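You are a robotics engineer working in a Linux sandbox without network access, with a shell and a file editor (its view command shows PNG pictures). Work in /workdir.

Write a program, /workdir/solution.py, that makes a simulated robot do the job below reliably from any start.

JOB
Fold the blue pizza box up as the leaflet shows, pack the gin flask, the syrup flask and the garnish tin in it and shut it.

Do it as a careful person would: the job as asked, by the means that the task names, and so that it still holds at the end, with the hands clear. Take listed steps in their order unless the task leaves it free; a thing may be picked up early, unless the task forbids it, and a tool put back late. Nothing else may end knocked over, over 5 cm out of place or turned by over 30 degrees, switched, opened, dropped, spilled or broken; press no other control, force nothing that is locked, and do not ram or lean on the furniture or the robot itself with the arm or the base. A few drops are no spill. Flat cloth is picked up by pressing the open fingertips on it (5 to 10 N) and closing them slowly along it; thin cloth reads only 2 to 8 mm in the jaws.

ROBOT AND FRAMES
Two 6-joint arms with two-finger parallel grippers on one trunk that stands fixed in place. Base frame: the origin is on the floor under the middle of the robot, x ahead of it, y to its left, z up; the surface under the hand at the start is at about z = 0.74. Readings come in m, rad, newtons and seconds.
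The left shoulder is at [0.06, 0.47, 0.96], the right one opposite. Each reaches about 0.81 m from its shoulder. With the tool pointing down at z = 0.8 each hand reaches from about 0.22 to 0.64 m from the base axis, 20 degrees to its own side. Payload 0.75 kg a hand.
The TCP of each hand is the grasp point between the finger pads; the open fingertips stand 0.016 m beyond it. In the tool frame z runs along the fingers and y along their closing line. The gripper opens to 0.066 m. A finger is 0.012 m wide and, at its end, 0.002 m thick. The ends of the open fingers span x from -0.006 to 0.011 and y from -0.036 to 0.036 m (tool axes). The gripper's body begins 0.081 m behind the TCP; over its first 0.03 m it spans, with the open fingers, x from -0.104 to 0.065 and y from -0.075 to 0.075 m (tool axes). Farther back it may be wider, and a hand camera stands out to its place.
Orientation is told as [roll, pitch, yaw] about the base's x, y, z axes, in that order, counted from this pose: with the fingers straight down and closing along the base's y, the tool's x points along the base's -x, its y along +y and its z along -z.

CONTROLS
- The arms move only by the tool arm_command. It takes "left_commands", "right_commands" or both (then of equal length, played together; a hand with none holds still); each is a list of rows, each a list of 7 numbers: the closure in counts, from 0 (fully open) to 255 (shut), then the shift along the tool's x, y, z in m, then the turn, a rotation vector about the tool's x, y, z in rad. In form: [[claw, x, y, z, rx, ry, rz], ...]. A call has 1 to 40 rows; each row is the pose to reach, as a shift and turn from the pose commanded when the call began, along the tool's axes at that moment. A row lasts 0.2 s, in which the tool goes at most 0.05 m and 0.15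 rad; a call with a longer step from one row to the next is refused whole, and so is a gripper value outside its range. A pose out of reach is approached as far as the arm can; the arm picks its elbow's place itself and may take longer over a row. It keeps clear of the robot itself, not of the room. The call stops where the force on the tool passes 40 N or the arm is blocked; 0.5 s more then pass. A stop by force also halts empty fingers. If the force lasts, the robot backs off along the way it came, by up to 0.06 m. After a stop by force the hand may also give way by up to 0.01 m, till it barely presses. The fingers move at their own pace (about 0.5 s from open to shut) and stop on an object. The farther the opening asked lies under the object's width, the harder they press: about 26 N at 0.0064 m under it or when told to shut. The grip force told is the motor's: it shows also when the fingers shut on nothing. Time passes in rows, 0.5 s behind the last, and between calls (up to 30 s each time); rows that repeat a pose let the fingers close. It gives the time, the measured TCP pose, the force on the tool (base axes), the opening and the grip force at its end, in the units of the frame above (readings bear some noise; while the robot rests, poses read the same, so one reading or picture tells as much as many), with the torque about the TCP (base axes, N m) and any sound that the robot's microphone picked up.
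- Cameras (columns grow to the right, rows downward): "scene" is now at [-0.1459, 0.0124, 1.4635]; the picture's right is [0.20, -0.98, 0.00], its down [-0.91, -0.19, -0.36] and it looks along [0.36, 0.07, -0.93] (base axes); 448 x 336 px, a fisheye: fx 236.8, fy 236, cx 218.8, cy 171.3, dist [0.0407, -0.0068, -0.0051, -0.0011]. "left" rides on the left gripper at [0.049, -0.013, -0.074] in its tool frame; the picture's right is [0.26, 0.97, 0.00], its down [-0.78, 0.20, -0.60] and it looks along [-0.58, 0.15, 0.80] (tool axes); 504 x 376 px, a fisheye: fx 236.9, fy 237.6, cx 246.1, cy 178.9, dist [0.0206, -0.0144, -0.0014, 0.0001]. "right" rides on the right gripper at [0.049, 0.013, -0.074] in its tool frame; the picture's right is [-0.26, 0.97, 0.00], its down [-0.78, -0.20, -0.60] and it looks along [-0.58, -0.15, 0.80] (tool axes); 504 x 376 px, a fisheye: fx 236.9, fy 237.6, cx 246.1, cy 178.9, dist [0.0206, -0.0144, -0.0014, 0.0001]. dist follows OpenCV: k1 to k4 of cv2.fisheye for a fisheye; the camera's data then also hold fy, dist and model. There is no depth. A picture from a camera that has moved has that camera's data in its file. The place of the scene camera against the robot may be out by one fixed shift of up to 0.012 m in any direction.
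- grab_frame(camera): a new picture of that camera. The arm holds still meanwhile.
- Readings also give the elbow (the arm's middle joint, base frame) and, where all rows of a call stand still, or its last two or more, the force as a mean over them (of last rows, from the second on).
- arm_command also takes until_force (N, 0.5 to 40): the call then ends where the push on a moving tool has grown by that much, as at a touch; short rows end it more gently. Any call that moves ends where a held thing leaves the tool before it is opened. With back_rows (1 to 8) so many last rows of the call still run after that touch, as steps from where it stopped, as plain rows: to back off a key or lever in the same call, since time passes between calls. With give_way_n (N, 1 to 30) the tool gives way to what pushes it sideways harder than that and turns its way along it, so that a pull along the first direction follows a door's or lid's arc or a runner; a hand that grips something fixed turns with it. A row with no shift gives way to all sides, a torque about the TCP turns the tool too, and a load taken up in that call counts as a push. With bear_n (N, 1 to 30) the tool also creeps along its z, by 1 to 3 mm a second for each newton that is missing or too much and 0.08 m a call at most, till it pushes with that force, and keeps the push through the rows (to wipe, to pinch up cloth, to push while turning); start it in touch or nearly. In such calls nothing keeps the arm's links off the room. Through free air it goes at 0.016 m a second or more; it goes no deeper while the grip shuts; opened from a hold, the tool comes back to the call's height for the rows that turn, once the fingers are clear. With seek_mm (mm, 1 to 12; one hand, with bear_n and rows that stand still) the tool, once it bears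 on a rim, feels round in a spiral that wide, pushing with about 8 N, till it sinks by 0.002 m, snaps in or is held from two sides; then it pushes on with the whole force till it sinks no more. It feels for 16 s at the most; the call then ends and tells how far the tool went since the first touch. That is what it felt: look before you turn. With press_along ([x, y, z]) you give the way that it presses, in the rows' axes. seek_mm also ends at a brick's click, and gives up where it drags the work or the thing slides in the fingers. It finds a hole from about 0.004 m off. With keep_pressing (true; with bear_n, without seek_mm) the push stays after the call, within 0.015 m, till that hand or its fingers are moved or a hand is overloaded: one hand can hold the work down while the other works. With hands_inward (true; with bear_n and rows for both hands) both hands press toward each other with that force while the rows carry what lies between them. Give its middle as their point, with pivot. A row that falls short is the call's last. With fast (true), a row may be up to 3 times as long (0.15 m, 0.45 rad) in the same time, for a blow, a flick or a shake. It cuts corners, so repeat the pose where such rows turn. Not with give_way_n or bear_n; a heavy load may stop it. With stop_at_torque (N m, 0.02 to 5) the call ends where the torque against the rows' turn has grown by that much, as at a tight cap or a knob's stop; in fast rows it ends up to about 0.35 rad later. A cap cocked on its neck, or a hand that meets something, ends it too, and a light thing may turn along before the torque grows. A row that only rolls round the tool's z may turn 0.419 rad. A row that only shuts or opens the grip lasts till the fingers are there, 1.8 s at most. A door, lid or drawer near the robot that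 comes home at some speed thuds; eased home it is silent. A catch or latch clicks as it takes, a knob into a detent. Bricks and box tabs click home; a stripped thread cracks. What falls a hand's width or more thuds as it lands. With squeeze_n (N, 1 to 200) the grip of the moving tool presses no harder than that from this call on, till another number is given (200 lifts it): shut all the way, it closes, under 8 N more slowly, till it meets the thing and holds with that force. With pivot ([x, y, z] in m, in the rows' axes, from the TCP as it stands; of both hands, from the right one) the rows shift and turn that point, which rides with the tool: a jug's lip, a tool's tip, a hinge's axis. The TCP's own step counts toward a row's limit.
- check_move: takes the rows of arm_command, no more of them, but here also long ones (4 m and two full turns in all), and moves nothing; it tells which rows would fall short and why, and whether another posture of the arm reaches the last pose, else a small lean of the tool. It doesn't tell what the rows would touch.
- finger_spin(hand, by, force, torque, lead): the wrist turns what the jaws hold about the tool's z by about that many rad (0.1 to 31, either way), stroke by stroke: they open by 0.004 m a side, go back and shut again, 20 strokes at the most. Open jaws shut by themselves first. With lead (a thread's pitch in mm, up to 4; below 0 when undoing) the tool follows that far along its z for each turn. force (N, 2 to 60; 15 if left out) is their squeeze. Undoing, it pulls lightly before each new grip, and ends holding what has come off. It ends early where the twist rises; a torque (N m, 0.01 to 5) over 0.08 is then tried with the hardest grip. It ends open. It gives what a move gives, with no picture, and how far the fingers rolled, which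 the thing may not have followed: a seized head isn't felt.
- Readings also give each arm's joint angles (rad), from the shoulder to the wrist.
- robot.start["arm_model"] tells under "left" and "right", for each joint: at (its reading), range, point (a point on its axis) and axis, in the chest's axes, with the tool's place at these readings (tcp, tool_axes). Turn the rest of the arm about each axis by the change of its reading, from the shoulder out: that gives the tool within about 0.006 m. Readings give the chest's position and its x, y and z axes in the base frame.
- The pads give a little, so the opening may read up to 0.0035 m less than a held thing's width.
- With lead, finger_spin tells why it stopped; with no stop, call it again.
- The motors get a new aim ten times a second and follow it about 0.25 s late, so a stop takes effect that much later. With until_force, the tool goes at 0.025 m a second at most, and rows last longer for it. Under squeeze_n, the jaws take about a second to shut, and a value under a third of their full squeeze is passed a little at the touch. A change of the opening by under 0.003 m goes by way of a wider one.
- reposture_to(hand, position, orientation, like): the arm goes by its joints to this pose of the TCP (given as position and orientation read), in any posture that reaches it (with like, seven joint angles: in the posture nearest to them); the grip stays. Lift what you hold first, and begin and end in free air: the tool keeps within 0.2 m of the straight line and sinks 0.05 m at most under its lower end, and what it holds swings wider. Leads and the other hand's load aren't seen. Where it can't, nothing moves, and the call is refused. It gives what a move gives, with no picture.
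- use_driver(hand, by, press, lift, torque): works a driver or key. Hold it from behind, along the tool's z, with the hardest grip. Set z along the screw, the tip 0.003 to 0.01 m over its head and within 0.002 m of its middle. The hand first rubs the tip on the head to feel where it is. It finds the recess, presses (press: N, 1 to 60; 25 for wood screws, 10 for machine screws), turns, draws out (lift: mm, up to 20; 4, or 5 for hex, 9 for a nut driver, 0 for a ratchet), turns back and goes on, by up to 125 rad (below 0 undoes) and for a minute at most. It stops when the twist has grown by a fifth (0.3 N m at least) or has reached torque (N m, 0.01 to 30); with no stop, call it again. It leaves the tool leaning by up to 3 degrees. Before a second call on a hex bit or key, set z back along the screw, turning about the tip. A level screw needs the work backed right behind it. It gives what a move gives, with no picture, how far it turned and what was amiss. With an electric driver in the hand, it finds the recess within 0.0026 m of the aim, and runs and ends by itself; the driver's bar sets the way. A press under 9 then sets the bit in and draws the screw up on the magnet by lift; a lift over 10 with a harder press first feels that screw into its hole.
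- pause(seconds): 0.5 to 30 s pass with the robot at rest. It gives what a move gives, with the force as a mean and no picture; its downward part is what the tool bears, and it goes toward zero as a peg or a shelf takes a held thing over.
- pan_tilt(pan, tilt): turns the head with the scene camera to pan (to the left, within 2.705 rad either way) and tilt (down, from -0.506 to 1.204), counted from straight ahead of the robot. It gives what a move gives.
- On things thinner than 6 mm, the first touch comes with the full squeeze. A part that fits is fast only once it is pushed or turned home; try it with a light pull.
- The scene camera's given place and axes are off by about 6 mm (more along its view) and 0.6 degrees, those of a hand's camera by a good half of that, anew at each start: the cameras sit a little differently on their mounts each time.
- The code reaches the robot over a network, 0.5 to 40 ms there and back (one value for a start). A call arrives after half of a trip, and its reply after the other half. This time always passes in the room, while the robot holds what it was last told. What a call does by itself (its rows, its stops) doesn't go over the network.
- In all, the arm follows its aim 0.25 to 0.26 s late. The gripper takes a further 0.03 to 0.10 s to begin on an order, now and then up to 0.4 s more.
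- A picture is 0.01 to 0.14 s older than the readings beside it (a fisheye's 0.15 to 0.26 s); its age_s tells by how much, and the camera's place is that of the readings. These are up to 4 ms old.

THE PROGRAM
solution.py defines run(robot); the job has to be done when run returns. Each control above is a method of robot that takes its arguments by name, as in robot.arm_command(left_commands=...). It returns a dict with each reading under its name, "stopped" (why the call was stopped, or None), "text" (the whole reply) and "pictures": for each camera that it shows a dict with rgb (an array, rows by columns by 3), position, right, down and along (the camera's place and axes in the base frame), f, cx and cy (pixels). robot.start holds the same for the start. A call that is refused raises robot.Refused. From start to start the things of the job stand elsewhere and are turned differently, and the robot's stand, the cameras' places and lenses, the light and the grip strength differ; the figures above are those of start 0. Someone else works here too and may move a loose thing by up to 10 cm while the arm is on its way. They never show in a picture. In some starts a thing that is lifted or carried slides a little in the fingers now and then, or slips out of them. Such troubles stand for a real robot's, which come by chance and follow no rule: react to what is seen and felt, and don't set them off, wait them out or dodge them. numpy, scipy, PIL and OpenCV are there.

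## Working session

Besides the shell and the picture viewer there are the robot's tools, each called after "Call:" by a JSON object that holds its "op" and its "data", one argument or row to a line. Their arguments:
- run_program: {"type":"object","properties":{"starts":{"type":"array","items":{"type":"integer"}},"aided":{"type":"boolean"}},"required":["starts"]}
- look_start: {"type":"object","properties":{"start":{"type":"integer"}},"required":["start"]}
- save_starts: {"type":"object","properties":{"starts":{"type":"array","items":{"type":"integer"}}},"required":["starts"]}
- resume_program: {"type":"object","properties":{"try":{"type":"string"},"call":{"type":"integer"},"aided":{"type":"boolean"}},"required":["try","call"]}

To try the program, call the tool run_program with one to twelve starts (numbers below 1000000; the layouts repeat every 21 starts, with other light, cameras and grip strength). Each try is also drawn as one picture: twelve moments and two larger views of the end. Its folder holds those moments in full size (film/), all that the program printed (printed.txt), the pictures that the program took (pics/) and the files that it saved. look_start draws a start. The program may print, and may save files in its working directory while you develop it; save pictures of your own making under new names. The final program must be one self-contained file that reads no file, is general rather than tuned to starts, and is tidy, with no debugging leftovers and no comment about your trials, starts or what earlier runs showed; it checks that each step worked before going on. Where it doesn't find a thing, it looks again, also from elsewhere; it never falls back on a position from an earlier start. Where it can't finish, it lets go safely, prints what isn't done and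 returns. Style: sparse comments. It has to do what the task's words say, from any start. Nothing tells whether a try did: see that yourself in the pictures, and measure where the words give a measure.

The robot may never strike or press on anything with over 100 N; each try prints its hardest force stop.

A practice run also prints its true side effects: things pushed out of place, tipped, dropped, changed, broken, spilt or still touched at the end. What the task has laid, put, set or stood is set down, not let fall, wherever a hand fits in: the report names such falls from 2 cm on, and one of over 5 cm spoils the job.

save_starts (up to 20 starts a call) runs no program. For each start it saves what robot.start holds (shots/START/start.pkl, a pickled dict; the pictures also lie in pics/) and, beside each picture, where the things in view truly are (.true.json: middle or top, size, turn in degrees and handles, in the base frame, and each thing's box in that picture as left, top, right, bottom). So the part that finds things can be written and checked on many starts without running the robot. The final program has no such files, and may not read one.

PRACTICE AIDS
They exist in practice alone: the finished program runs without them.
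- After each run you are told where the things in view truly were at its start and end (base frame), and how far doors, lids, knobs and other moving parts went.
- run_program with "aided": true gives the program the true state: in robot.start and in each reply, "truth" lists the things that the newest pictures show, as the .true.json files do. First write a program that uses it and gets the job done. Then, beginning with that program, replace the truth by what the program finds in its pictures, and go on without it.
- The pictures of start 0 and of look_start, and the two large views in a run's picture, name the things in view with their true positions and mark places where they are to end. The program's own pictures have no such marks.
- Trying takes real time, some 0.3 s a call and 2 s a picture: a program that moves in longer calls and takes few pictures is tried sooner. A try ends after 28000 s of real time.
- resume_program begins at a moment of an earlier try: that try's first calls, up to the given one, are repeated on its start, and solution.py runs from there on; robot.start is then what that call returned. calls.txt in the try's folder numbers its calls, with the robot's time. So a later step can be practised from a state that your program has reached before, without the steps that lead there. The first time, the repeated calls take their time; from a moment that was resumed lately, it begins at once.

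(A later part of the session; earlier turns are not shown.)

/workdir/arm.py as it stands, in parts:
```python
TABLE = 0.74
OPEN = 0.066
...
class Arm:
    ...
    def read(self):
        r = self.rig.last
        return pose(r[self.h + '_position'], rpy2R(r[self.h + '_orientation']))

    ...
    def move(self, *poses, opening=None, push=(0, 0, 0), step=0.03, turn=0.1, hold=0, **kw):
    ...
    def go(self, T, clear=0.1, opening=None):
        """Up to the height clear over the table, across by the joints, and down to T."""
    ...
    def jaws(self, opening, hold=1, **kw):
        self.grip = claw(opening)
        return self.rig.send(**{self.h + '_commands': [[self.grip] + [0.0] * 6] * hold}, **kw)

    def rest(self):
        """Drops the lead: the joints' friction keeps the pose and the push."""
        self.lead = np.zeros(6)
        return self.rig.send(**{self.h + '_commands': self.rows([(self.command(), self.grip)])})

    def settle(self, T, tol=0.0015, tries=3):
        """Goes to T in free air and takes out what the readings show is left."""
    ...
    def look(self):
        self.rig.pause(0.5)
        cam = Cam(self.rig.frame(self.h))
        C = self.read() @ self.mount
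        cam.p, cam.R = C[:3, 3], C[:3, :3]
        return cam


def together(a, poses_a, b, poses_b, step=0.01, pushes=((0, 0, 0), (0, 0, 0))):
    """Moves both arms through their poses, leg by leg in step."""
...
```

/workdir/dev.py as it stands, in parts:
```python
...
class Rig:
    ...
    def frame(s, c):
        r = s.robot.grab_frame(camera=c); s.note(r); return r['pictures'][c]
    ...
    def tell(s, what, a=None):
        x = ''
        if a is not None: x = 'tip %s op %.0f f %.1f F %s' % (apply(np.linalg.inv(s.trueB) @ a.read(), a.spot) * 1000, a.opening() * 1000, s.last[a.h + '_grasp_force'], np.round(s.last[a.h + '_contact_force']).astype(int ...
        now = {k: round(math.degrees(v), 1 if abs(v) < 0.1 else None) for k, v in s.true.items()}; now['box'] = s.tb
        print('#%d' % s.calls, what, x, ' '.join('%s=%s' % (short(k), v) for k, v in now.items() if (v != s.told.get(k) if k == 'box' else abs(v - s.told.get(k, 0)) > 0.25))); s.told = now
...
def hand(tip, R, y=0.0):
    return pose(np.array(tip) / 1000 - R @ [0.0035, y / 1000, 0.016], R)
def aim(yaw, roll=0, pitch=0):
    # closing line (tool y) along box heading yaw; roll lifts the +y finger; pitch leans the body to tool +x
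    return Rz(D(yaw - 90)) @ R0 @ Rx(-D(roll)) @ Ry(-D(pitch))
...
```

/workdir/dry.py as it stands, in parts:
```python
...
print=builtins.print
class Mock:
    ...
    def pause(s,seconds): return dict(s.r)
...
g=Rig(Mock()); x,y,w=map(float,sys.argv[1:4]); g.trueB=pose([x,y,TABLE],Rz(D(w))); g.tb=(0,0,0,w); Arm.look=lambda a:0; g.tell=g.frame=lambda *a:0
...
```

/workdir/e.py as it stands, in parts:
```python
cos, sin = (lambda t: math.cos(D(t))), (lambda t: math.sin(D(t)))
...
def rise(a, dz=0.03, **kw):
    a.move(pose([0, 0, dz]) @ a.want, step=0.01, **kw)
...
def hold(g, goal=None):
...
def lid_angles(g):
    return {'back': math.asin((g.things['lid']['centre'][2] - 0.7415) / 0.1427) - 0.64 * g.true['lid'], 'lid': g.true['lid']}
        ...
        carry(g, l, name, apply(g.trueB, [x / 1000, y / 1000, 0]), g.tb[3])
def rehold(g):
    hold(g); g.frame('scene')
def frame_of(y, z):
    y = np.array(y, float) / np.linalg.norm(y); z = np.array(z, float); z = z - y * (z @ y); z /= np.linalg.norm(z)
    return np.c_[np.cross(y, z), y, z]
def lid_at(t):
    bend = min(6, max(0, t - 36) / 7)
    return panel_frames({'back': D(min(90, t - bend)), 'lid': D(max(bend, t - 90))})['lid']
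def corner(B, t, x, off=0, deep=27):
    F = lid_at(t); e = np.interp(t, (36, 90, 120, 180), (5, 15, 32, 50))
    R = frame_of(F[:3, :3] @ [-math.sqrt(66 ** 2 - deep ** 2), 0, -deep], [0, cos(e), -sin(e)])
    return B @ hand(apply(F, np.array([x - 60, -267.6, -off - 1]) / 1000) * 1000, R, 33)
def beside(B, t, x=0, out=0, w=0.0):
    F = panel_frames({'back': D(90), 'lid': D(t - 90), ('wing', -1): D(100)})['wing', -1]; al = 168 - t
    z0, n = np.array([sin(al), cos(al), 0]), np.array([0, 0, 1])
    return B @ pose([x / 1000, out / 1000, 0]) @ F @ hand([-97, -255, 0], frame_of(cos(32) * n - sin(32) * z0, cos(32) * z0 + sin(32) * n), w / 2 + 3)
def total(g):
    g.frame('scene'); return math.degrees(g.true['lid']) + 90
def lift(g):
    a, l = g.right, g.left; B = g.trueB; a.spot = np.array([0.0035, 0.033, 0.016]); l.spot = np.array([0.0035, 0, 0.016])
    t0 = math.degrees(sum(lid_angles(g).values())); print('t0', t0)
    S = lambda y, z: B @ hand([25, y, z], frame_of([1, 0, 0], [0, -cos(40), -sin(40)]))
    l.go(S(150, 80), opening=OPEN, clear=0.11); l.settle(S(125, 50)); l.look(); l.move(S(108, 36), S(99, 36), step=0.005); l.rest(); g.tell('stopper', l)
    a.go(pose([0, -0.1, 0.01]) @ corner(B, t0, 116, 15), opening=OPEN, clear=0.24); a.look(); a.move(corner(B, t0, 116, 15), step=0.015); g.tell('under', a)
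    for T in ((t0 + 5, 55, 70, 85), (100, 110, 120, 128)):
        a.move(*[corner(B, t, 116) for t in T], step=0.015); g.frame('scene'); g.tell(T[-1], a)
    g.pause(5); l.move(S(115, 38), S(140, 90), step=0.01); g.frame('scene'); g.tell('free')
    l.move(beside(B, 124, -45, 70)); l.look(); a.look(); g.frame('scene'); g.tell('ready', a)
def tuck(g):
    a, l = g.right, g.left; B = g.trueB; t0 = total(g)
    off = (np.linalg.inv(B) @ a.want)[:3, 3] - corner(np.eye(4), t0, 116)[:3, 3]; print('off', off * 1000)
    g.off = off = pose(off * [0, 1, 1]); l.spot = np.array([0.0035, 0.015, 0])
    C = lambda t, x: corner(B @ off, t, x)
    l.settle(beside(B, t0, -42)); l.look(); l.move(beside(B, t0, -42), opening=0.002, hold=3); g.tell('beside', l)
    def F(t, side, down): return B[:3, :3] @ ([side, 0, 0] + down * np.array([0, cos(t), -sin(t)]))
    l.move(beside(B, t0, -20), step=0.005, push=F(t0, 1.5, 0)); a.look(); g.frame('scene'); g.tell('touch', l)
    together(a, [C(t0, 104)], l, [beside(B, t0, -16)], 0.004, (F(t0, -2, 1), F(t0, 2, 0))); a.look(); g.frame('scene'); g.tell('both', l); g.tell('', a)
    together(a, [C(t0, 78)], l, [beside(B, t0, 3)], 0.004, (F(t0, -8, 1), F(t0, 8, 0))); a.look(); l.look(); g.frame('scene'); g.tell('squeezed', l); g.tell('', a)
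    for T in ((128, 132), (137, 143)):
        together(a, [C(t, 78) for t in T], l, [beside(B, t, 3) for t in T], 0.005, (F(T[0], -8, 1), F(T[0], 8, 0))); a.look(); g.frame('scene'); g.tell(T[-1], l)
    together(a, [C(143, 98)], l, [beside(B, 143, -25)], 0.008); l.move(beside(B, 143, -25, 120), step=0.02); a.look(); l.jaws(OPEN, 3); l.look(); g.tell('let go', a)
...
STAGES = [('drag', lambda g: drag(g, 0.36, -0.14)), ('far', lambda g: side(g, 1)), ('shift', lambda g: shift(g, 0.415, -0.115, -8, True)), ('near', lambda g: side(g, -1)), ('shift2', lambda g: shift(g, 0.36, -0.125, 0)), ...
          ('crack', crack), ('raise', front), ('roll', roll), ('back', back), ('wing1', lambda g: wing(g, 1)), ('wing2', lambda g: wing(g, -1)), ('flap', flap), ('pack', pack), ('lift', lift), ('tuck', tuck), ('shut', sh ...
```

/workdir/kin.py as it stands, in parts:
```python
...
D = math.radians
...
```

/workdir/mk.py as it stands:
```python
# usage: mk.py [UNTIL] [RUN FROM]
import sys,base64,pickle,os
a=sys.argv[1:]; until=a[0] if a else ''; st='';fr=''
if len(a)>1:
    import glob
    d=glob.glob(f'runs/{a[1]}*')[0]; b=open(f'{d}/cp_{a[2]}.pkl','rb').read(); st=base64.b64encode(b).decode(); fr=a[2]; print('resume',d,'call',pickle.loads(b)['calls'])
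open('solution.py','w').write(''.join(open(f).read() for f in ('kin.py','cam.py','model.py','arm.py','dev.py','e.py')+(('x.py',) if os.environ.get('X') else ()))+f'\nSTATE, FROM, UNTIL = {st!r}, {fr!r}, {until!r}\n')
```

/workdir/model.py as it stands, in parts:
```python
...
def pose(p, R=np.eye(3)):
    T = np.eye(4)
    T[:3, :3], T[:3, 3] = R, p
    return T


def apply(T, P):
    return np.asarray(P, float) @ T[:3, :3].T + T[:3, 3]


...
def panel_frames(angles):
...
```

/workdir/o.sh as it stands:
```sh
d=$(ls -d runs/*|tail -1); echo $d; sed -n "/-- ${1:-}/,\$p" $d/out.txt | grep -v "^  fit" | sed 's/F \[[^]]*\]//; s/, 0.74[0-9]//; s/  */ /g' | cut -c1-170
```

```bash
cd /workdir && cat kin.py cam.py model.py t.py pv.py
```

```text
import math
import re
import numpy as np
from scipy.spatial.transform import Rotation as Rot

D = math.radians
R0 = np.diag([-1.0, 1.0, -1.0])
SIDE = {'left': -1.0, 'right': 1.0}
L1, L2, L3, A1 = 0.3059, 0.3, 0.1998, 0.1963


def Rx(a):
    c, s = math.cos(a), math.sin(a)
    return np.array([[1, 0, 0], [0, c, -s], [0, s, c]])


def Ry(a):
    c, s = math.cos(a), math.sin(a)
    return np.array([[c, 0, s], [0, 1, 0], [-s, 0, c]])


def Rz(a):
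    c, s = math.cos(a), math.sin(a)
    return np.array([[c, -s, 0], [s, c, 0], [0, 0, 1]])


def rpy2R(o):
    return Rz(o[2]) @ Ry(o[1]) @ Rx(o[0]) @ R0


def logR(R):
    return Rot.from_matrix(R).as_rotvec()


def expR(v):
    return Rot.from_rotvec(v).as_matrix()


def shoulder(h):
    return np.array([0.06, -0.47 * SIDE[h], 0.96])


def fk(h, q, jac=False):
    s = SIDE[h]
    S = shoulder(h)
    Ra = Rz(s * q[0])
    E = S + Ra @ Ry(q[1] + A1) @ [0, 0, L1]
    Rf = Ra @ Ry(q[1] + q[2])
    W = E + Rf[:, 2] * L2
    Rg = Rf @ Rz(s * q[3])
    R = Rg @ Ry(q[4]) @ Rz(s * q[5])
    p = W + R[:, 2] * L3
    if not jac:
        return p, R
    ax = [np.array([0, 0, s]), Ra[:, 1], Ra[:, 1], s * Rf[:, 2], Rg[:, 1], s * R[:, 2]]
    pt = [S, S, E, W, W, W]
    return p, R, np.array([np.r_[np.cross(a, p - o), a] for a, o in zip(ax, pt)]).T


def ik(h, p, R, near=None):
    s = SIDE[h]
    w = p - R[:, 2] * L3 - shoulder(h)
    d = np.linalg.norm(w)
    if d > L1 + L2 - 1e-4:
        return None
    head = math.atan2(w[1], w[0])
    lean = math.atan2(math.hypot(w[0], w[1]), w[2])
    a = math.acos((L1 * L1 + d * d - L2 * L2) / (2 * L1 * d))
    b = math.acos((L2 * L2 + d * d - L1 * L1) / (2 * L2 * d))
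    q2 = lean - a - A1
    q3 = lean + b - q2
    M = (Rz(head) @ Ry(q2 + q3)).T @ R
    q5 = math.acos(np.clip(M[2, 2], -1, 1))
    q4 = math.atan2(M[1, 2], M[0, 2])
    q6 = math.atan2(M[2, 1], -M[2, 0])
    q = np.array([s * head, q2, q3, s * q4, q5, s * q6])
    if near is not None:
        wrap = lambda x: (x + math.pi) % (2 * math.pi) - math.pi
        alt = q * [1, 1, 1, 1, -1, 1] + [0, 0, 0, math.pi, 0, math.pi]
        cands = [near + wrap(c - near) for c in (q, alt)]
        q = min(cands, key=lambda c: np.abs(c - near).sum())
    return q


def q6(r, h):
    return np.delete(np.array(r[h + '_joint angles']), 2)
import cv2


class Cam:
    """A fisheye picture with its pose: R's columns are right, down, along."""

    def __init__(self, d):
        self.rgb = np.asarray(d['rgb'])
        self.p = np.array(d['position'], float)
        u, _, vt = np.linalg.svd(np.array([d['right'], d['down'], d['along']], float).T)
        self.R = u @ vt
        self.f = np.array([d['f'], d.get('fy', d['f'])], float)
        self.c = np.array([d['cx'], d['cy']], float)
        self.k = np.array(d.get('dist', [0, 0, 0, 0]), float)

    def bend(self, t):
        s, k = t * t, self.k
        return t * (1 + s * (k[0] + s * (k[1] + s * (k[2] + s * k[3]))))

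    def pixel(self, X):
        r = np.maximum(np.hypot(X[..., 0], X[..., 1]), 1e-9)
        t = np.minimum(np.arctan2(r, X[..., 2]), 1.35)
        return X[..., :2] * (self.bend(t) / r)[..., None] * self.f + self.c

    def project(self, P):
        return self.pixel((np.asarray(P, float) - self.p) @ self.R)

    def ray(self, uv):
        m = (np.asarray(uv, float) - self.c) / self.f
        r = np.maximum(np.linalg.norm(m, axis=-1), 1e-9)
        t = r.copy()
        for _ in range(6):
            t = np.minimum(t + r - self.bend(t), 1.4)
        return np.concatenate([m * (np.sin(t) / r)[..., None], np.cos(t)[..., None]], -1)

    def on_plane(self, uv, z):
        d = self.ray(uv) @ self.R.T
        return self.p + d * ((z - self.p[2]) / np.minimum(d[..., 2], -1e-3))[..., None]


def sample(img, uv):
    m = uv.astype(np.float32)
    return cv2.remap(img, m[..., 0], m[..., 1], cv2.INTER_LINEAR, borderMode=cv2.BORDER_CONSTANT)
from scipy.optimize import least_squares


def pose(p, R=np.eye(3)):
    T = np.eye(4)
    T[:3, :3], T[:3, 3] = R, p
    return T


def apply(T, P):
    return np.asarray(P, float) @ T[:3, :3].T + T[:3, 3]


def mirrored(half):
    return half + [(-x, y) for x, y in half[::-1]]


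def make_panels():
    """Panel name -> (parent, hinge point, outward way, outline) of the flat blank, in mm."""
    out = {'base': (None, (0, 0), (0, 1), mirrored([(91.5, -96.5), (91.5, 96.5)]))}
    out['front'] = ('base', (0, 96.5), (0, 1), mirrored([(92.3, 96.5), (92.3, 147.6)]))
    out['top'] = ('front', (0, 147.6), (0, 1), mirrored([(90, 147.6), (90, 154.3)]))
    out['inner'] = ('top', (0, 154.3), (0, 1), mirrored([(88.3, 154.3), (86.3, 202), (70, 202), (67, 205), (34, 205), (31, 202)]))
    out['back'] = ('base', (0, -96.5), (0, -1), mirrored([(91, -147.6), (91, -96.5)]))
    out['lid'] = ('back', (0, -147.6), (0, -1), mirrored([(86.8, -330.8), (86.8, -147.6)]))
    out['flap'] = ('lid', (0, -330.8), (0, -1), mirrored([(69.4, -372), (81.4, -330.8)]))
    wing = [(86.8, -323), (128.7, -305.7), (128.7, -199.5), (119.8, -182), (112.7, -171), (105, -162), (97, -156.5), (86.8, -153)]
    for s in (1, -1):
        flip = lambda pts: [(s * x, y) for x, y in pts][::s]
        out['side', s] = ('base', (91.5 * s, 0), (s, 0), flip([(91.5, -93.2), (142.8, -93.2), (142.8, 93.2), (91.5, 93.2)]))
        out['wing', s] = ('lid', (86.8 * s, 0), (s, 0), flip(wing))
        for e, top, end in ((1, 141.2, 151.7), (-1, 140.3, 151.0)):
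            ear = [(95, 93.2), (top, 93.2), (top, 131.3), (top - 9.7, end), (95, end)]
            out['ear', s, e] = (('side', s), (0, 93.2 * e), (0, e), flip([(x, e * y) for x, y in ear][::e]))
    return out


PANELS = make_panels()
CARD = 0.003


def panel_frames(angles):
    F = {}
    for name, (parent, at, way, _) in PANELS.items():
        if parent is None:
            F[name] = np.eye(4)
            continue
        R = expR(np.array([way[1], -way[0], 0.0]) * angles.get(name, 0.0))
        o = np.array([at[0] / 1000, at[1] / 1000, CARD / 2])
        F[name] = F[parent] @ pose(o - R @ o, R)
    return F


def make_rims():
    rims = {}
    for name, (_, _, _, pts) in PANELS.items():
        pts = np.array(pts, float) / 1000
        P, T, ring = [], [], []
        for a, b in zip(pts, np.roll(pts, -1, 0)):
            length = np.linalg.norm(b - a)
            n = max(1, int(length / 0.004))
            ring += [a + (b - a) * k / n for k in range(0, n, 3)]
            P += [a + (b - a) * k / n for k in range(1, n)]
            T += [(b - a) / length] * (n - 1)
        rims[name] = [np.c_[v, np.zeros(len(v))] for v in (P, T, ring)]
    return rims


RIMS = make_rims()
UP = np.array([0, 0, CARD])


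def box_mask(cam, B, F):
    mask = np.zeros(cam.rgb.shape[:2], np.uint8)
    for name, (_, _, ring) in RIMS.items():
        for k in (0, 0.5, 1):
            uv = cam.project(apply(B @ F[name], ring + UP * k))
            cv2.fillPoly(mask, [np.round(uv * 8).astype(np.int32)], 1, shift=3)
    return mask


def colour_maps(rgb):
    f = cv2.GaussianBlur(rgb.astype(np.float32), (0, 0), 0.7)
    tint, top = f[..., 2] - f[..., 0], f.max(2)
    blue = (tint > 0.22 * top) & (tint > 9)
    other = (tint < 0.05 * top) & (top > 70) | (tint < -6)
    return tint, blue.astype(np.float32), other.astype(np.float32)


def outline_points(cam, B, F):
    """Rim points on the box's outline in the picture: panel, local point, pixel, outward normal."""
    mask = box_mask(cam, B, F).astype(np.float32)
    out = []
    for name, (P, T, _) in RIMS.items():
        M = B @ F[name]
        lo, hi = cam.project(apply(M, P)), cam.project(apply(M, P + UP))
        t = cam.project(apply(M, P + T * 1e-4)) - lo
        n = np.c_[-t[:, 1], t[:, 0]] / (np.linalg.norm(t, axis=1)[:, None] + 1e-12)
        upper = (cam.p - M[:3, 3]) @ M[:3, 2] > CARD / 2
        seen = (apply(M, P) - cam.p) @ cam.R[:, 2] > 0.42 * np.linalg.norm(apply(M, P) - cam.p, axis=1)
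        for nn in (n, -n):
            rim = np.where((((hi - lo) * nn).sum(1) > 0)[:, None], hi, lo)
            m = sample(mask, rim[:, None] + nn[:, None] * np.array([-1.5, 2.5, 5.0])[None, :, None])
            ok = seen & (m[:, 0] > 0.5) & (m[:, 1:].max(1) < 0.1)
            if ok.any():
                out.append((name, (P + UP * upper)[ok], (hi if upper else lo)[ok], nn[ok]))
    return out


def find_edges(maps, uv, n, reach):
    s = np.arange(-reach - 5, reach + 5.01, 0.5)
    U = uv[:, None] + n[:, None] * s[None, :, None]
    V, In, Out = (sample(m, U) for m in maps)
    score = np.minimum(In[:, 3:-15], In[:, 5:-13]) * np.minimum(Out[:, 18:], Out[:, 15:-3]) * (V[:, 7:-11] - V[:, 11:-7])
    i = np.argmax(score * np.exp(-(s[9:-9] / reach) ** 2 / 2), 1)
    k = np.arange(len(i))
    prof = V[k[:, None], i[:, None] + np.arange(3, 16)]
    hi, lo = prof[:, :2].mean(1), prof[:, -2:].mean(1)
    d = s[i + 3] - 0.25 + 0.5 * np.clip((prof - lo[:, None]) / (hi - lo + 1e-6)[:, None], 0, 1).sum(1)
    return uv + n * d[:, None], score[k, i] > 8


def fit_box(cam, B, angles, free=None, spread=(0.015,) * 3 + (0.06,) * 3, about=None, reaches=(30, 20, 12, 8, 5, 4, 3)):
    """Fits the box's pose and the fold angles named in free (name -> spread) to its outline."""
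    free = free or {}
    maps = colour_maps(cam.rgb)
    o = B[:3, 3] if about is None else about
    scale = np.r_[spread, list(free.values())]

    def state(x):
        x = x * scale
        R = expR(x[3:6])
        return pose(o + x[:3] - R @ o, R) @ B, {**angles, **{k: angles.get(k, 0.0) + v for k, v in zip(free, x[6:])}}

    x, good, J = np.zeros(len(scale)), 0, np.eye(len(scale))
    for reach in reaches:
        Bx, ax = state(x)
        obs = []
        for name, P, uv, n in outline_points(cam, Bx, panel_frames(ax)):
            U, ok = find_edges(maps, uv, n, reach)
            if ok.any():
                obs.append((name, P[ok], U[ok], n[ok]))
        if not obs:
            break
        U, n = (np.vstack([o_[k] for o_ in obs]) for k in (2, 3))

        def gaps(x):
            Bx, ax = state(x)
            F = panel_frames(ax)
            return ((cam.project(np.vstack([apply(Bx @ F[name], P) for name, P, _, _ in obs])) - U) * n).sum(1)

        for _ in range(3):
            r = gaps(x)
            w = 1 / np.sqrt(1 + (r / max(0.7, reach / 5)) ** 2) / max(2.0, reach / 2)
            J = np.vstack([np.array([(gaps(x + 1e-3 * e) - r) * 1e3 * w for e in np.eye(len(x))]).T, np.eye(len(x))])
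            x = x - np.linalg.lstsq(J, np.r_[r * w, x], rcond=None)[0]
        good = int((np.abs(gaps(x)) < 1.2).sum())
    sure = np.sqrt(np.diag(np.linalg.inv(J.T @ J))) * scale
    return (*state(x), good, dict(zip(free, sure[6:])))


MOUNT = np.array([[-0.2559, -0.7757, -0.5769], [0.9667, -0.2054, -0.1527], [0.0, -0.5967, 0.8024]])


def mount_guess(h):
    s = SIDE[h]
    return pose([0.0486, 0.0129 * s, -0.074], MOUNT * [[s, 1, 1], [1, s, s], [s, 1, 1]])


def fit_mount(h, pics):
    """Places the hand's camera in the tool frame so that the open fingertips lie where it sees them."""
    M = mount_guess(h)
    cam = Cam(pics[0])
    cam.p, cam.R = M[:3, 3].copy(), M[:3, :3]
    g = cv2.GaussianBlur(np.max([np.asarray(p['rgb']).max(2) for p in pics], 0).astype(np.float32), (0, 0), 0.6)
    a, b = np.array(TIP[0]), np.array(TIP[1])
    lines = [(a + TIP[2], a), (a, b), (b, b + TIP[3])]
    P = np.array([u + (v - u) * k for u, v in lines for k in np.linspace(0.12, 0.88, 10)])
    T = np.repeat([v - u for u, v in lines], 10, 0)
    P, T = np.r_[P, P * [1, -1, 1]] / 1000, np.r_[T, T * [1, -1, 1]] * 1e-5
    t = cam.project(P + T) - cam.project(P)
    n = np.c_[-t[:, 1], t[:, 0]] / np.linalg.norm(t, axis=1)[:, None] * np.repeat([1, -1], 30)[:, None]
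    grid = np.stack(np.meshgrid(*[np.arange(-10, 10.1, 1.0)] * 2, np.arange(-12, 12.1, 1.5)), -1).reshape(-1, 3) / 1000
    uv = cam.project(P[None] - grid[:, None])
    dark, light = sample(g, uv - 2.5 * n), sample(g, uv + 2.5 * n)
    x = grid[np.clip((light - dark) / (dark + 15), -1, 1.5).mean(1).argmax()]
    s, k = np.arange(-6, 6.01, 0.5), np.arange(len(P))
    uv = cam.project(P - x)
    V = sample(g, uv[:, None] + n[:, None] * s[None, :, None])
    i = np.argmax(V[:, 8:-4] - V[:, 4:-8], 1)
    prof = V[k[:, None], i[:, None] + np.arange(13)]
    lo, hi = prof[:, :2].mean(1), prof[:, -2:].mean(1)
    U = uv + n * (s[i] - 0.25 + 0.5 * np.clip((hi[:, None] - prof) / (hi - lo + 1e-6)[:, None], 0, 1).sum(1))[:, None]
    ok = hi - lo > 25
    fit = least_squares(lambda x: np.r_[((cam.project(P - x) - U) * n).sum(1)[ok], x / 0.01], x, loss='cauchy', f_scale=0.6, x_scale=0.001)
    M[:3, 3] += fit.x
    return M, int((np.abs(fit.fun[:-3]) < 1).sum())


TIP = [(8.6, 33, 16), (-1.6, 33, 16), (1.95, 8.9, -14.0), (-3.2, 0.0, -16.0)]
src=''.join(open(f).read() for f in ('kin.py','cam.py','model.py','arm.py','dev.py','e.py'))+"\nSTATE=FROM=UNTIL=''\n"
exec(src); print=builtins.print
np.set_printoptions(precision=2)
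for B in (pose([0.385,-0.05,TABLE]),pose([0.37,-0.08,TABLE]),pose([0.38,-0.07,TABLE],Rz(D(8)))):
  for t,o in ((112,100),(112,0),(130,0),(144,0),(144,100)):
    U=beside(B,t,0,o); print(t,o,U[:3,3]*1000,U[:3,2], ik('left',U[:3,3],U[:3,:3]))
# usage: pv.py run scale cols call... : pictures from log.pkl by call number
import sys,glob,pickle,cv2,numpy as np
L=pickle.load(open(glob.glob(f'runs/{sys.argv[1]}*/log.pkl')[0],'rb')); K=float(sys.argv[2]); cols=int(sys.argv[3]); ims=[]
P=[(e['call'],h,p) for e in L for h,p in e['r'].get('pictures',{}).items()]
if len(sys.argv)<5: print(' '.join('%d%s'%(c,h[0]) for c,h,p in P)); sys.exit()
for n in sys.argv[4:]:
    c,h,p=[x for x in P if x[0]==int(n)][-1]; im=np.asarray(p['rgb'])[...,::-1]
    im=(255*(im/255.)**.8).astype(np.uint8)
    if h!='scene': im=cv2.rotate(im,cv2.ROTATE_180)
    im=cv2.resize(im,(int(504*K),int(376*K)),interpolation=cv2.INTER_CUBIC); cv2.putText(im,'%d %s'%(c,h),(3,16),0,.5,(0,255,255),1); ims.append(im)
while len(ims)%cols: ims.append(ims[0]*0)
cv2.imwrite('v/a.png',np.vstack([np.hstack(ims[i:i+cols]) for i in range(0,len(ims),cols)]))
```

View /workdir/start0/pics/000_scene.png

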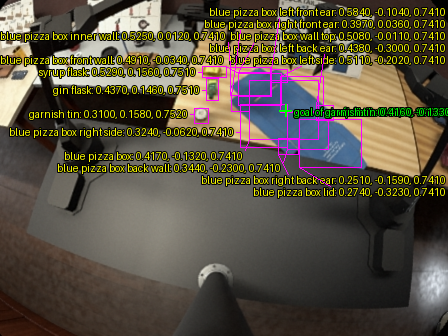

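```bash
cd /workdir && python3 pv.py 067 1 2; cat runs/067*/out.txt | cut -c1-200 | tail -20; python3 t.py
```

```text
0s 369r 376s 379l 381r 382s 383s 388l 391l 395r 399r 400s 403r 404s 407r 408s 411r 412s 417r 419l 422l
-- lift call 366 t 690
t0 31.877842310082993
#370 under tip [  63.5 -251.8   79.5] op 66 f 0.0 F [10 -3 -5] box=(0.388, -0.051, 0.741, -3.0, 0)
#371 85 tip [  60.7 -122.4  169.3] op 66 f 0.0 F [-17  -6   2] back=79 e+-=89 lid=4.4 box=(0.388, -0.051, 0.741, -2.0, 0)
#372 116 tip [ 62.7 -51.4 161.6] op 66 f 0.2 F [-19 -10   5] back=90 e+-=90 lid=21
#376 free  inner=98 top=81
#382 ready tip [ 63.  -49.7 160.7] op 66 f 0.6 F [-9 -4  2] e--=90 lid=22
-- tuck call 382 t 717
off [-0.9  8.3 -4. ]
#391 beside tip [-99.7 -30.4 154.8] op 66 f 0.0 F [-6 12  4] lid=18 flap=67 box=(0.384, -0.047, 0.741, 2.0, 0)
#395 pinched tip [-93.  -28.5 154.2] op 0 f 26.0 F [-8 10  2] back=89 lid=16 w-=57 flap=66 box=(0.393, -0.043, 0.741, 6.0, 0)
#400 squeezed tip [-47.9 -41.6 158. ] op 0 f 25.3 F [0 2 4] back=88 box=(0.363, -0.03, 0.741, 8.0, 0)
#400  tip [ 28.1 -72.5 160.4] op 66 f 0.4 F [18  7 -5] 
#404 124 tip [-50.1 -20.7 137.6] op 0 f 25.6 F [-2  0  5] back=90 lid=24 box=(0.363, -0.029, 0.741, 8.0, 0)
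#408 135 tip [-50.2  -6.2 120.8] op 0 f 25.9 F [ 1 -3  5] lid=35 w-=56 box=(0.364, -0.029, 0.741, 9.0, 0)
#412 141 tip [-47.3   0.9 111.5] op 0 f 25.8 F [-3  4  8] lid=42
#419 let go tip [ 59.6 -42.  124.5] op 66 f 0.3 F [-9 -5  3] lid=34 box=(0.371, -0.026, 0.741, 12.0, 0)
-- shut call 419 t 748
FAILED the right hand cannot reach [0.4 0.  0.8]
112 100 [289.02  15.94 893.56] [ 0.4  -0.9  -0.15] [1.07 0.48 2.25 3.04 1.02 3.01]
112 0 [289.02 -84.06 893.56] [ 0.4  -0.9  -0.15] [ 1.19  0.64  1.88 -3.09  0.8   2.94]
130 0 [288.44 -57.17 872.98] [ 0.43 -0.89 -0.12] [ 1.18  0.66  1.98 -3.07  0.94  2.89]
144 0 [287.93 -41.45 851.78] [ 0.46 -0.88 -0.11] [ 1.19  0.71  2.01 -3.03  1.05  2.86]
144 100 [287.93  58.55 851.78] [ 0.46 -0.88 -0.11] [1.05 0.62 2.36 3.1  1.3  2.91]
112 100 [274.02 -14.06 893.56] [ 0.4  -0.9  -0.15] [1.15 0.51 2.17 3.14 0.97 2.97]
112 0 [ 274.02 -114.06  893.56] [ 0.4  -0.9  -0.15] [ 1.25  0.68  1.78 -3.    0.74  2.88]
130 0 [273.44 -87.17 872.98] [ 0.43 -0.89 -0.12] [ 1.25  0.7   1.88 -2.98  0.89  2.84]
144 0 [272.93 -71.45 851.78] [ 0.46 -0.88 -0.11] [ 1.25  0.75  1.92 -2.95  1.    2.82]
144 100 [272.93  28.55 851.78] [ 0.46 -0.88 -0.11] [ 1.14  0.64  2.29 -3.08  1.25  2.89]
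112 100 [275.78 -18.06 893.56] [ 0.52 -0.84 -0.15] [ 1.24  0.53  2.14 -2.88  0.96  2.85]
112 0 [ 289.7  -117.09  893.56] [ 0.52 -0.84 -0.15] [ 1.28  0.71  1.72 -2.75  0.74  2.71]
130 0 [285.38 -90.54 872.98] [ 0.55 -0.83 -0.12] [ 1.29  0.72  1.82 -2.75  0.88  2.71]
144 0 [282.68 -75.05 851.78] [ 0.58 -0.81 -0.11] [ 1.3   0.77  1.86 -2.72  0.99  2.7 ]
144 100 [268.77  23.98 851.78] [ 0.58 -0.81 -0.11] [ 1.26  0.64  2.26 -2.82  1.23  2.83]
```

```bash
cd /workdir && python3 pv.py 067 1 3 376 379 381 383 388 419
```

```text
(no output)
```

View /workdir/v/a.png

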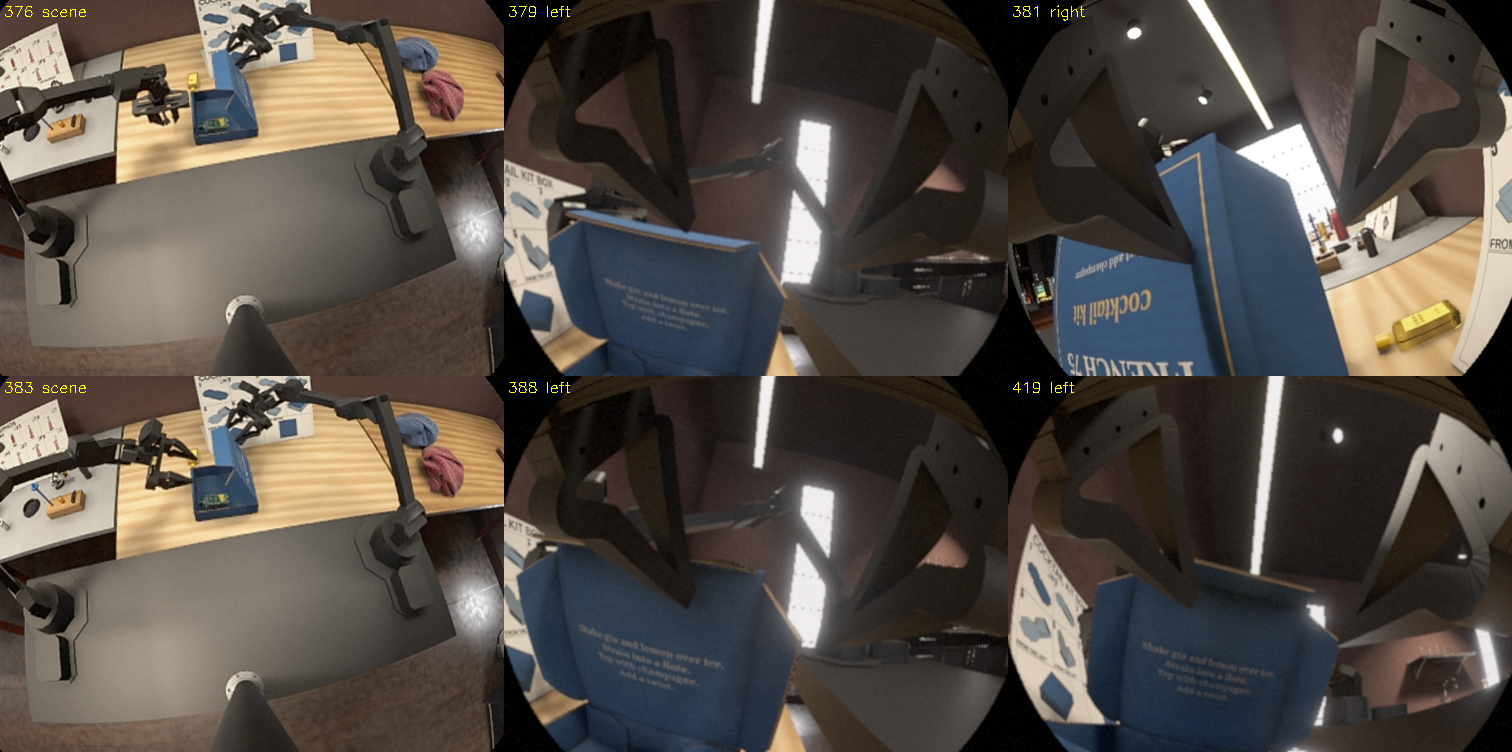

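```bash
cd /workdir
python3 - <<'E'
s=open('e.py').read()
i=s.index('def rehold(g):'); j=s.index('FL = 0')
new='''def rehold(g):
    hold(g, pose([0.36, -0.02, TABLE])); g.left.move(g.left.want, push=(0, 0, -4)); g.left.rest(); g.frame('scene')
def flatten(g):
    a = g.right; a.spot = np.array([0.0035, -0.033, 0.016])
    B = g.trueB; F = B @ panel_frames(lid_angles(g))['lid']
    def P(s, z, w, tilt=0):
        return F @ hand([0, -330.8 + s, z], frame_of([0, -sin(tilt), cos(tilt)], [0, cos(tilt), sin(tilt)]), -w / 2)
    a.go(P(-50, -15, 66, 20), opening=OPEN, clear=0.24); a.settle(P(-30, -15, 66, 20)); a.look()
    a.move(P(10, -15, 66, 20), P(10, 3, 66, 20), step=0.01); a.look(); g.tell('under', a)
    a.spot[1] = -0.017
    a.move(P(3, 3, 48, 20), P(3, 3, 34, 20), opening=[0.048, 0.034], step=0.005, hold=2); a.look(); g.tell('narrow', a)
    for s, tilt in ((20, 15), (35, 8), (50, 3)):
        a.move(P(s, 3, 34, tilt), step=0.005, push=F[:3, 1] * 5); a.look(); g.tell(s, a)
    a.spot[1] = -0.008
    a.move(P(50, 3, 25), P(50, 3, 16), opening=[0.025, 0.015], step=0.003, hold=2); g.tell('flat', a)
    g.pause(10)
    a.move(P(50, 0, 34), opening=0.034, step=0.004); a.move(P(20, -3, 34), P(-30, -8, 34), step=0.01); a.jaws(OPEN, 3); a.look(); g.frame('scene'); g.tell('rest', a)
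def frame_of(y, z):
    y = np.array(y, float) / np.linalg.norm(y); z = np.array(z, float); z = z - y * (z @ y); z /= np.linalg.norm(z)
    return np.c_[np.cross(y, z), y, z]
def lid_at(t):
    bend = min(6, max(0, t - 36) / 7)
    return panel_frames({'back': D(min(90, t - bend)), 'lid': D(max(bend, t - 90))})['lid']
def corner(B, t, x, off=0, s=1, deep=27):
    F = lid_at(t); e = np.interp(t, (36, 90, 120, 180), (5, 15, 32, 50)) if s > 0 else 92
    R = frame_of(F[:3, :3] @ [-math.sqrt(66 ** 2 - deep ** 2), 0, -deep * s], [0, cos(e), -sin(e)])
    return B @ hand(apply(F, np.array([s * (x - 60), -267.6 + 20 * (s < 0), -off - 1]) / 1000) * 1000, R, 33 * s)
def total(g):
    g.frame('scene'); return math.degrees(g.true['lid']) + 90
def lift(g):
    a, l = g.right, g.left; B = g.trueB; a.spot = np.array([0.0035, 0.033, 0.016]); l.spot = np.array([0.0035, 0, 0.016])
    l.jaws(0.03, 2); rise(l, 0.06)
    t0 = math.degrees(sum(lid_angles(g).values())); print('t0', t0)
    S = lambda y, z: B @ hand([25, y, z], frame_of([1, 0, 0], [0, -cos(40), -sin(40)]))
    l.go(S(150, 80), opening=OPEN, clear=0.11); l.settle(S(125, 50)); l.look(); l.move(S(108, 36), S(99, 36), step=0.005); l.rest(); g.tell('stopper', l)
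    a.go(pose([0, -0.1, 0.01]) @ corner(B, t0, 116, 15), opening=OPEN, clear=0.1); a.look(); a.move(corner(B, t0, 116, 15), step=0.015); g.tell('under', a)
    for T in ((t0 + 5, 55, 70, 85), (100, 110, 120, 128)):
        a.move(*[corner(B, t, 116) for t in T], step=0.015); g.frame('scene'); g.tell(T[-1], a)
    g.pause(5); l.move(S(115, 38), S(140, 90), step=0.01); g.frame('scene'); g.tell('free')
    l.spot = np.array([0.0035, -0.033, 0.016]); T = pose([0, 0, 0.08]) @ corner(g.trueB, 124, 125, 5, -1)
    l.go(pose([0, 0.06, 0]) @ T, clear=0.25); l.move(T); l.look(); a.look(); g.frame('scene'); g.tell('ready', a)
def tuck(g):
    a, l = g.right, g.left; B = g.trueB; t0 = total(g)
    off = (np.linalg.inv(B) @ a.want)[:3, 3] - corner(np.eye(4), t0, 116)[:3, 3]; print('off', off * 1000)
    g.off = off = pose(off * [0, 1, 1])
    C = lambda t, x: corner(B @ off, t, x)
    L = lambda t, x: corner(B, t, x, 0, -1)
    l.settle(pose([0, 0, 0.02]) @ L(t0, 125)); l.move(L(t0, 125), step=0.008); l.look(); g.tell('beside', l)
    def F(t, side, down): return B[:3, :3] @ ([side, 0, 0] + down * np.array([0, cos(t), -sin(t)]))
    together(a, [C(t0, 104)], l, [L(t0, 104)], 0.004, (F(t0, -1, 1), F(t0, 1, 0))); a.look(); l.look(); g.frame('scene'); g.tell('both', l); g.tell('', a)
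    together(a, [C(t0, 76)], l, [L(t0, 76)], 0.004, (F(t0, -10, 1), F(t0, 10, 0))); a.look(); l.look(); g.frame('scene'); g.tell('squeezed', l); g.tell('', a)
    for T in ((128, 132), (137, 143)):
        together(a, [C(t, 76) for t in T], l, [L(t, 76) for t in T], 0.005, (F(T[0], -10, 2), F(T[0], 10, 2))); a.look(); g.frame('scene'); g.tell(T[-1], l)
    together(a, [C(143, 104)], l, [L(143, 104)], 0.008); rise(l, 0.08); a.look(); l.look(); g.tell('let go', a)
def shut(g):
    a, l = g.right, g.left; B = g.trueB; C = lambda t, x: corner(B @ g.off, t, x)
    l.go(B @ hand([0, 170, 130], aim(0, 0, 20)), clear=0.24); l.look()
    a.move(*[C(t, 104) for t in (153, 160)], step=0.008, push=(0, 0, -3)); l.look(); g.tell(160, a)
    a.move(*[C(t, 104) for t in (166, 171)], step=0.008, push=(0, 0, -4)); l.look(); g.tell(171, a)
    a.move(C(176, 104), C(180, 108), push=(0, 0, -14), step=0.005); l.look(); g.tell('pressed', a)
    g.pause(10); rise(a, 0.08); g.frame('scene'); g.tell('shut'); g.pause(20); l.look(); g.frame('scene'); g.tell('later')
'''
s=s[:i]+new+s[j:]
s=s.replace("('pack', pack), ('lift', lift)","('pack', pack), ('rehold', rehold), ('flatten', flatten), ('lift', lift)").replace('FL = 0\n','')
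open('e.py','w').write(s)
E
cp runs/063_start12/cp_lift.pkl runs/063_start12/cp_rehold.pkl
SET="g.true['lid']=D(0)
def total(g): return 124" python3 dry.py 0.36 -0.02 0 rehold flatten lift tuck shut
```

```text
rehold ok 
   left 0.483 [ 0.98  0.59  1.49 -0.19  0.84  1.07] [ 0.98  0.69  1.52 -0.18  0.97  1.1 ]
flatten ok 
   right 0.318 [-0.3   0.18  2.23  1.07  1.03 -1.12] [ 0.1   0.41  2.29  1.36  1.52 -0.81]
t0 34.000000000000014
lift ok 
   left 0.562 [ 0.5   0.4   0.96 -0.19  0.68 -2.32] [1.26 0.69 2.02 1.57 1.38 2.48]
   right 0.549 [-0.23  0.73  1.07  1.08  1.36 -2.92] [ 0.52  0.88  1.74  1.33  1.68 -1.59]
off [ 0.06  6.47 -5.45]
tuck ok 
   left 0.551 [ 1.17  0.53  1.06 -0.31  0.96  2.42] [ 1.25  0.73  1.37 -0.16  1.18  2.7 ]
   right 0.551 [ 0.53  0.76  1.05  1.06  1.21 -1.72] [ 0.61  0.93  1.31  1.13  1.33 -1.48]
shut ok 
   left 0.406 [ 0.69  0.27  1.87  0.37  0.82 -1.11] [ 0.69  0.27  1.87  0.37  0.82 -1.11]
   right 0.559 [ 0.62  0.9   0.99  0.89  1.1  -1.35] [ 0.65  1.05  1.01  1.02  1.2  -1.08]
```

```bash
cd /workdir && python3 mk.py end 063 rehold
```

```text
resume runs/063_start12 call 360
```

Call:
{"op": "resume_program", "data": {
  "try": "063_start12",
  "call": 360,
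  "aided": true
}}

```text
start 12: the program ran to its end; ended at 752 s after 53 calls; force stops 0; side effects: none; picture: runs/068_start12/film.png
truly, at the start (base frame, m): blue pizza box middle [0.321, -0.162, 0.741], turned 170.0 degrees; gin flask middle [0.354, 0.23, 0.751], turned 14.0 degrees; blue pizza box inside top [0.32, -0.164, 0.743], turned 170.0 degrees; syrup flask middle [0.596, 0.126, 0.751], turned 80.0 degrees; garnish tin middle [0.452, 0.112, 0.752], turned 22.0 degrees; blue pizza box front wall middle [0.342, -0.041, 0.741], turned to -0.0 degrees (shut 90.0, open 0.0); blue pizza box inner wall middle [0.352, 0.015, 0.741], turned to 0.0 degrees (shut 90.0, open 0.0); blue pizza box wall top middle [0.347, -0.013, 0.741], turned to -0.0 degrees (shut 90.0, open 0.0); blue pizza box left side middle [0.436, -0.182, 0.741], turned to 0.0 degrees (shut 90.0, open 0.0); blue pizza box right side middle [0.205, -0.142, 0.741], turned to -0.0 degrees (shut 90.0, open 0.0); blue pizza box left front ear middle [0.457, -0.062, 0.741], turned to -0.0 degrees (shut 90.0, open 0.0); blue pizza box right front ear middle [0.227, -0.021, 0.741], turned to -0.0 degrees (shut 90.0, open 0.0); blue pizza box back wall middle [0.299, -0.282, 0.741], turned to -0.0 degrees (shut 90.0, open 0.0); blue pizza box left back ear middle [0.415, -0.302, 0.741], turned to 0.0 degrees (shut 90.0, open 0.0); blue pizza box right back ear middle [0.184, -0.262, 0.741], turned to 0.0 degrees (shut 90.0, open 0.0); blue pizza box lid middle [0.279, -0.398, 0.741], turned to 0.0 degrees (shut 90.0, open 0.0)
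truly, at the end (base frame, m): blue pizza box middle [0.358, -0.031, 0.741], turned -180.0 degrees; gin flask middle [0.325, 0.001, 0.754], turned -3.0 degrees; blue pizza box inside top [0.358, -0.033, 0.743], turned -180.0 degrees; syrup flask middle [0.569, 0.031, 0.751], turned 83.0 degrees; garnish tin middle [0.357, -0.091, 0.755], turned -11.0 degrees; blue pizza box wall top middle [0.358, 0.062, 0.793], turned to 81.1 degrees (shut 90.0, open 0.0); blue pizza box front wall middle [0.358, 0.065, 0.767], turned to 89.5 degrees (shut 90.0, open 0.0); blue pizza box inner wall middle [0.358, 0.058, 0.768], turned to 98.0 degrees (shut 90.0, open 0.0); blue pizza box lid flap middle [0.359, -0.346, 0.829], turned to 90.3 degrees (shut 90.0, open 0.0); blue pizza box right front ear middle [0.296, 0.062, 0.766], turned to 89.6 degrees (shut 90.0, open 0.0); blue pizza box left side middle [0.45, -0.031, 0.767], turned to 90.0 degrees (shut 90.0, open 0.0); blue pizza box lid middle [0.359, -0.264, 0.784], turned to -4.5 degrees (shut 90.0, open 0.0); blue pizza box left lid wing middle [0.457, -0.263, 0.801], turned to 55.8 degrees (shut 90.0, open 0.0); blue pizza box right side middle [0.267, -0.032, 0.767], turned to 91.0 degrees (shut 90.0, open 0.0); blue pizza box right lid wing middle [0.261, -0.263, 0.801], turned to 56.2 degrees (shut 90.0, open 0.0); blue pizza box left back ear middle [0.421, -0.127, 0.767], turned to 84.9 degrees (shut 90.0, open 0.0)
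truly, parts that move: blue pizza box front wall turns from 90 (shut) to 0 (open) degrees: -0 at the start, -0 to 90.4 on the way, 89.5 at the end; blue pizza box inner wall turns from 90 (shut) to 0 (open) degrees: 0 at the start, 0 to 100 on the way, 98 at the end; blue pizza box wall top turns from 90 (shut) to 0 (open) degrees: -0 at the start, -0 to 81.9 on the way, 81.1 at the end; blue pizza box left side turns from 90 (shut) to 0 (open) degrees: 0 at the start, 0 to 90.1 on the way, 90 at the end; blue pizza box right side turns from 90 (shut) to 0 (open) degrees: -0 at the start, -0 to 91.1 on the way, 91 at the end; blue pizza box left front ear turns from 90 (shut) to 0 (open) degrees: -0 at the start, -0 to -0 on the way, -0 at the end; blue pizza box right front ear turns from 90 (shut) to 0 (open) degrees: -0 at the start, -0 to 89.9 on the way, 89.6 at the end; blue pizza box back wall turns from 90 (shut) to 0 (open) degrees: -0 at the start, -0 to 39.5 on the way, 20 at the end
```

```bash
cd /workdir && sh o.sh; python3 pv.py 068 1 1
```

```text
runs/068_start12
-- rehold call 360 t 682
#365 hold tip [ 7.2 84.8 22.5] op 8 f 33.1 inner=99 top=82 box=(0.388, -0.049, -2.0, 0)
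#366 moved tip [ 6.7 84.6 22.8] op 8 f 33.4 box=(0.359, -0.02, 0.0, 0)
-- flatten call 369 t 693
#379 under tip [ 3.8 -287. 126.2] op 66 f 0.1 
#382 narrow tip [ 2. -292.1 127. ] op 34 f 0.1 lid=-1.2
#385 20 tip [ 3.7 -276.4 120.5] op 34 f 0.7 lid=-0.9 flap=96 box=(0.359, -0.02, 0.0, 0)
#388 35 tip [ 3.9 -265. 114.3] op 34 f 0.6 lid=-0.3 flap=123
#391 50 tip [ 2.7 -253. 105.4] op 34 f 1.5 back=35 lid=-1.3 flap=135 box=(0.359, -0.019, 0.0, 0)
 STOP 392 stopped in row 6 (right hand): the held thing left the tool; the commanded pose is now the measured one
#393 flat tip [ 3.2 -250.6 100.7] op 16 f 4.3 inner=100 top=81 back=34 lid=-5.4 flap=161 box=(0.356, -0.023, 0.0, 2)
 STOP 396 stopped in row 2 (right hand): the held thing left the tool; the commanded pose is now the measured one
 STOP 397 stopped in row 4 (right hand): the held thing left the tool; the commanded pose is now the measured one
#402 rest tip [ -4.8 -315.7 147.8] op 66 f 0.2 inner=99 back=40 e+-=85 lid=-4.1 flap=90 box=(0.358, -0.027, 1.0, 1)
-- lift call 402 t 737
t0 15.287048723619577
#413 stopper tip [ 25.6 102.9 37.4] op 66 f 0.1 inner=98 back=20 lid=-4.5 box=(0.358, -0.031, 0.0, 0)
FAILED the right hand cannot reach [ 0.4 -0.4 0.8]
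0l 363l 369s 376r 379r 382r 385r 388r 391r 401r 402s 411l
```

```bash
cd /workdir && python3 pv.py 068 0.8 4 369 376 379 382 385 391 401 402
```

```text
(no output)
```

View /workdir/v/a.png

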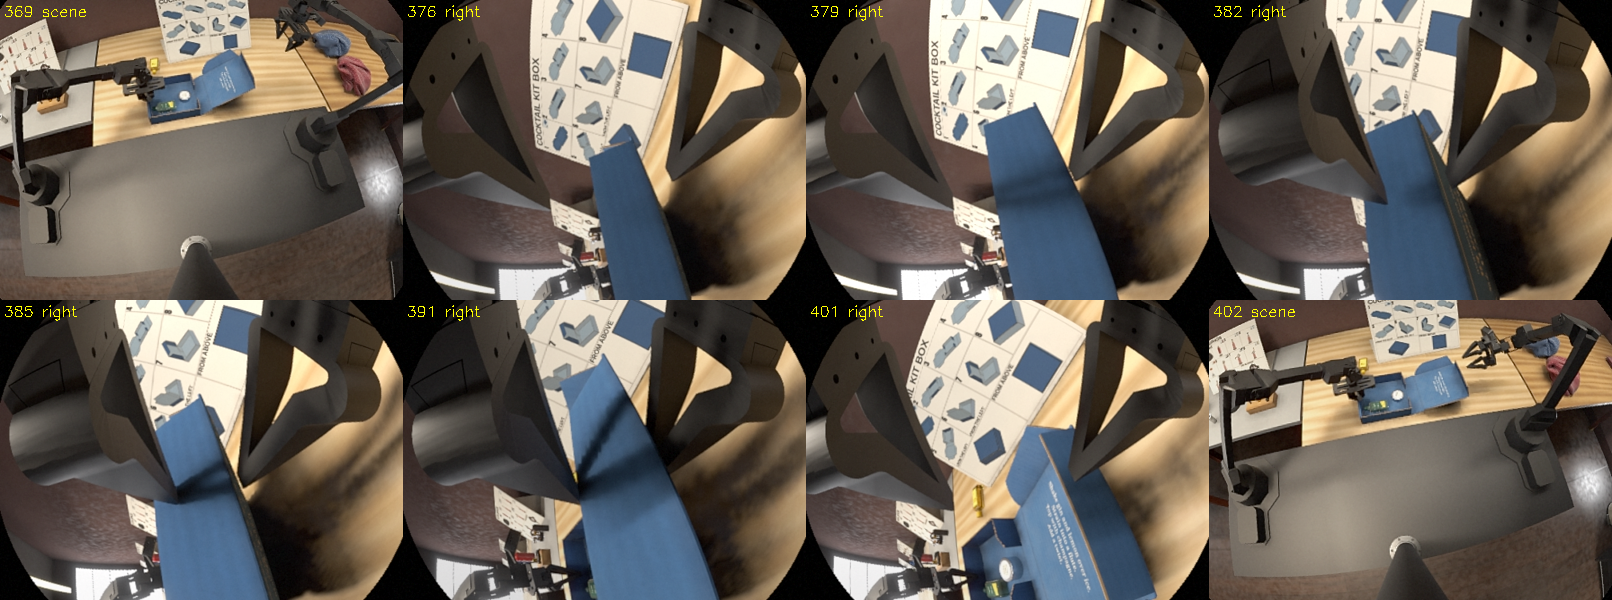

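```bash
cd /workdir && python3 - <<'E'
s=open('e.py').read()
i=s.index("    a.spot[1] = -0.008\n"); j=s.index('def frame_of')
s=s[:i]+'''    a.spot[1] = -0.005
    a.move(P(50, 3, 26), P(50, 3, 18), P(50, 3, 10), opening=[0.026, 0.018, 0.008], step=0.004, hold=2); a.look(); g.frame('scene'); g.tell('flat', a)
    g.pause(10); a.spot[1] = -0.033
    a.move(P(50, -5, 66), opening=OPEN, step=0.008, hold=2); a.look(); g.frame('scene'); g.tell('open', a)
    a.move(P(-30, -8, 66), step=0.02); a.look(); g.frame('scene'); g.tell('rest', a)
'''+s[j:]
open('e.py','w').write(s)
E
python3 mk.py end 068 flatten
```

```text
resume runs/068_start12 call 369
```

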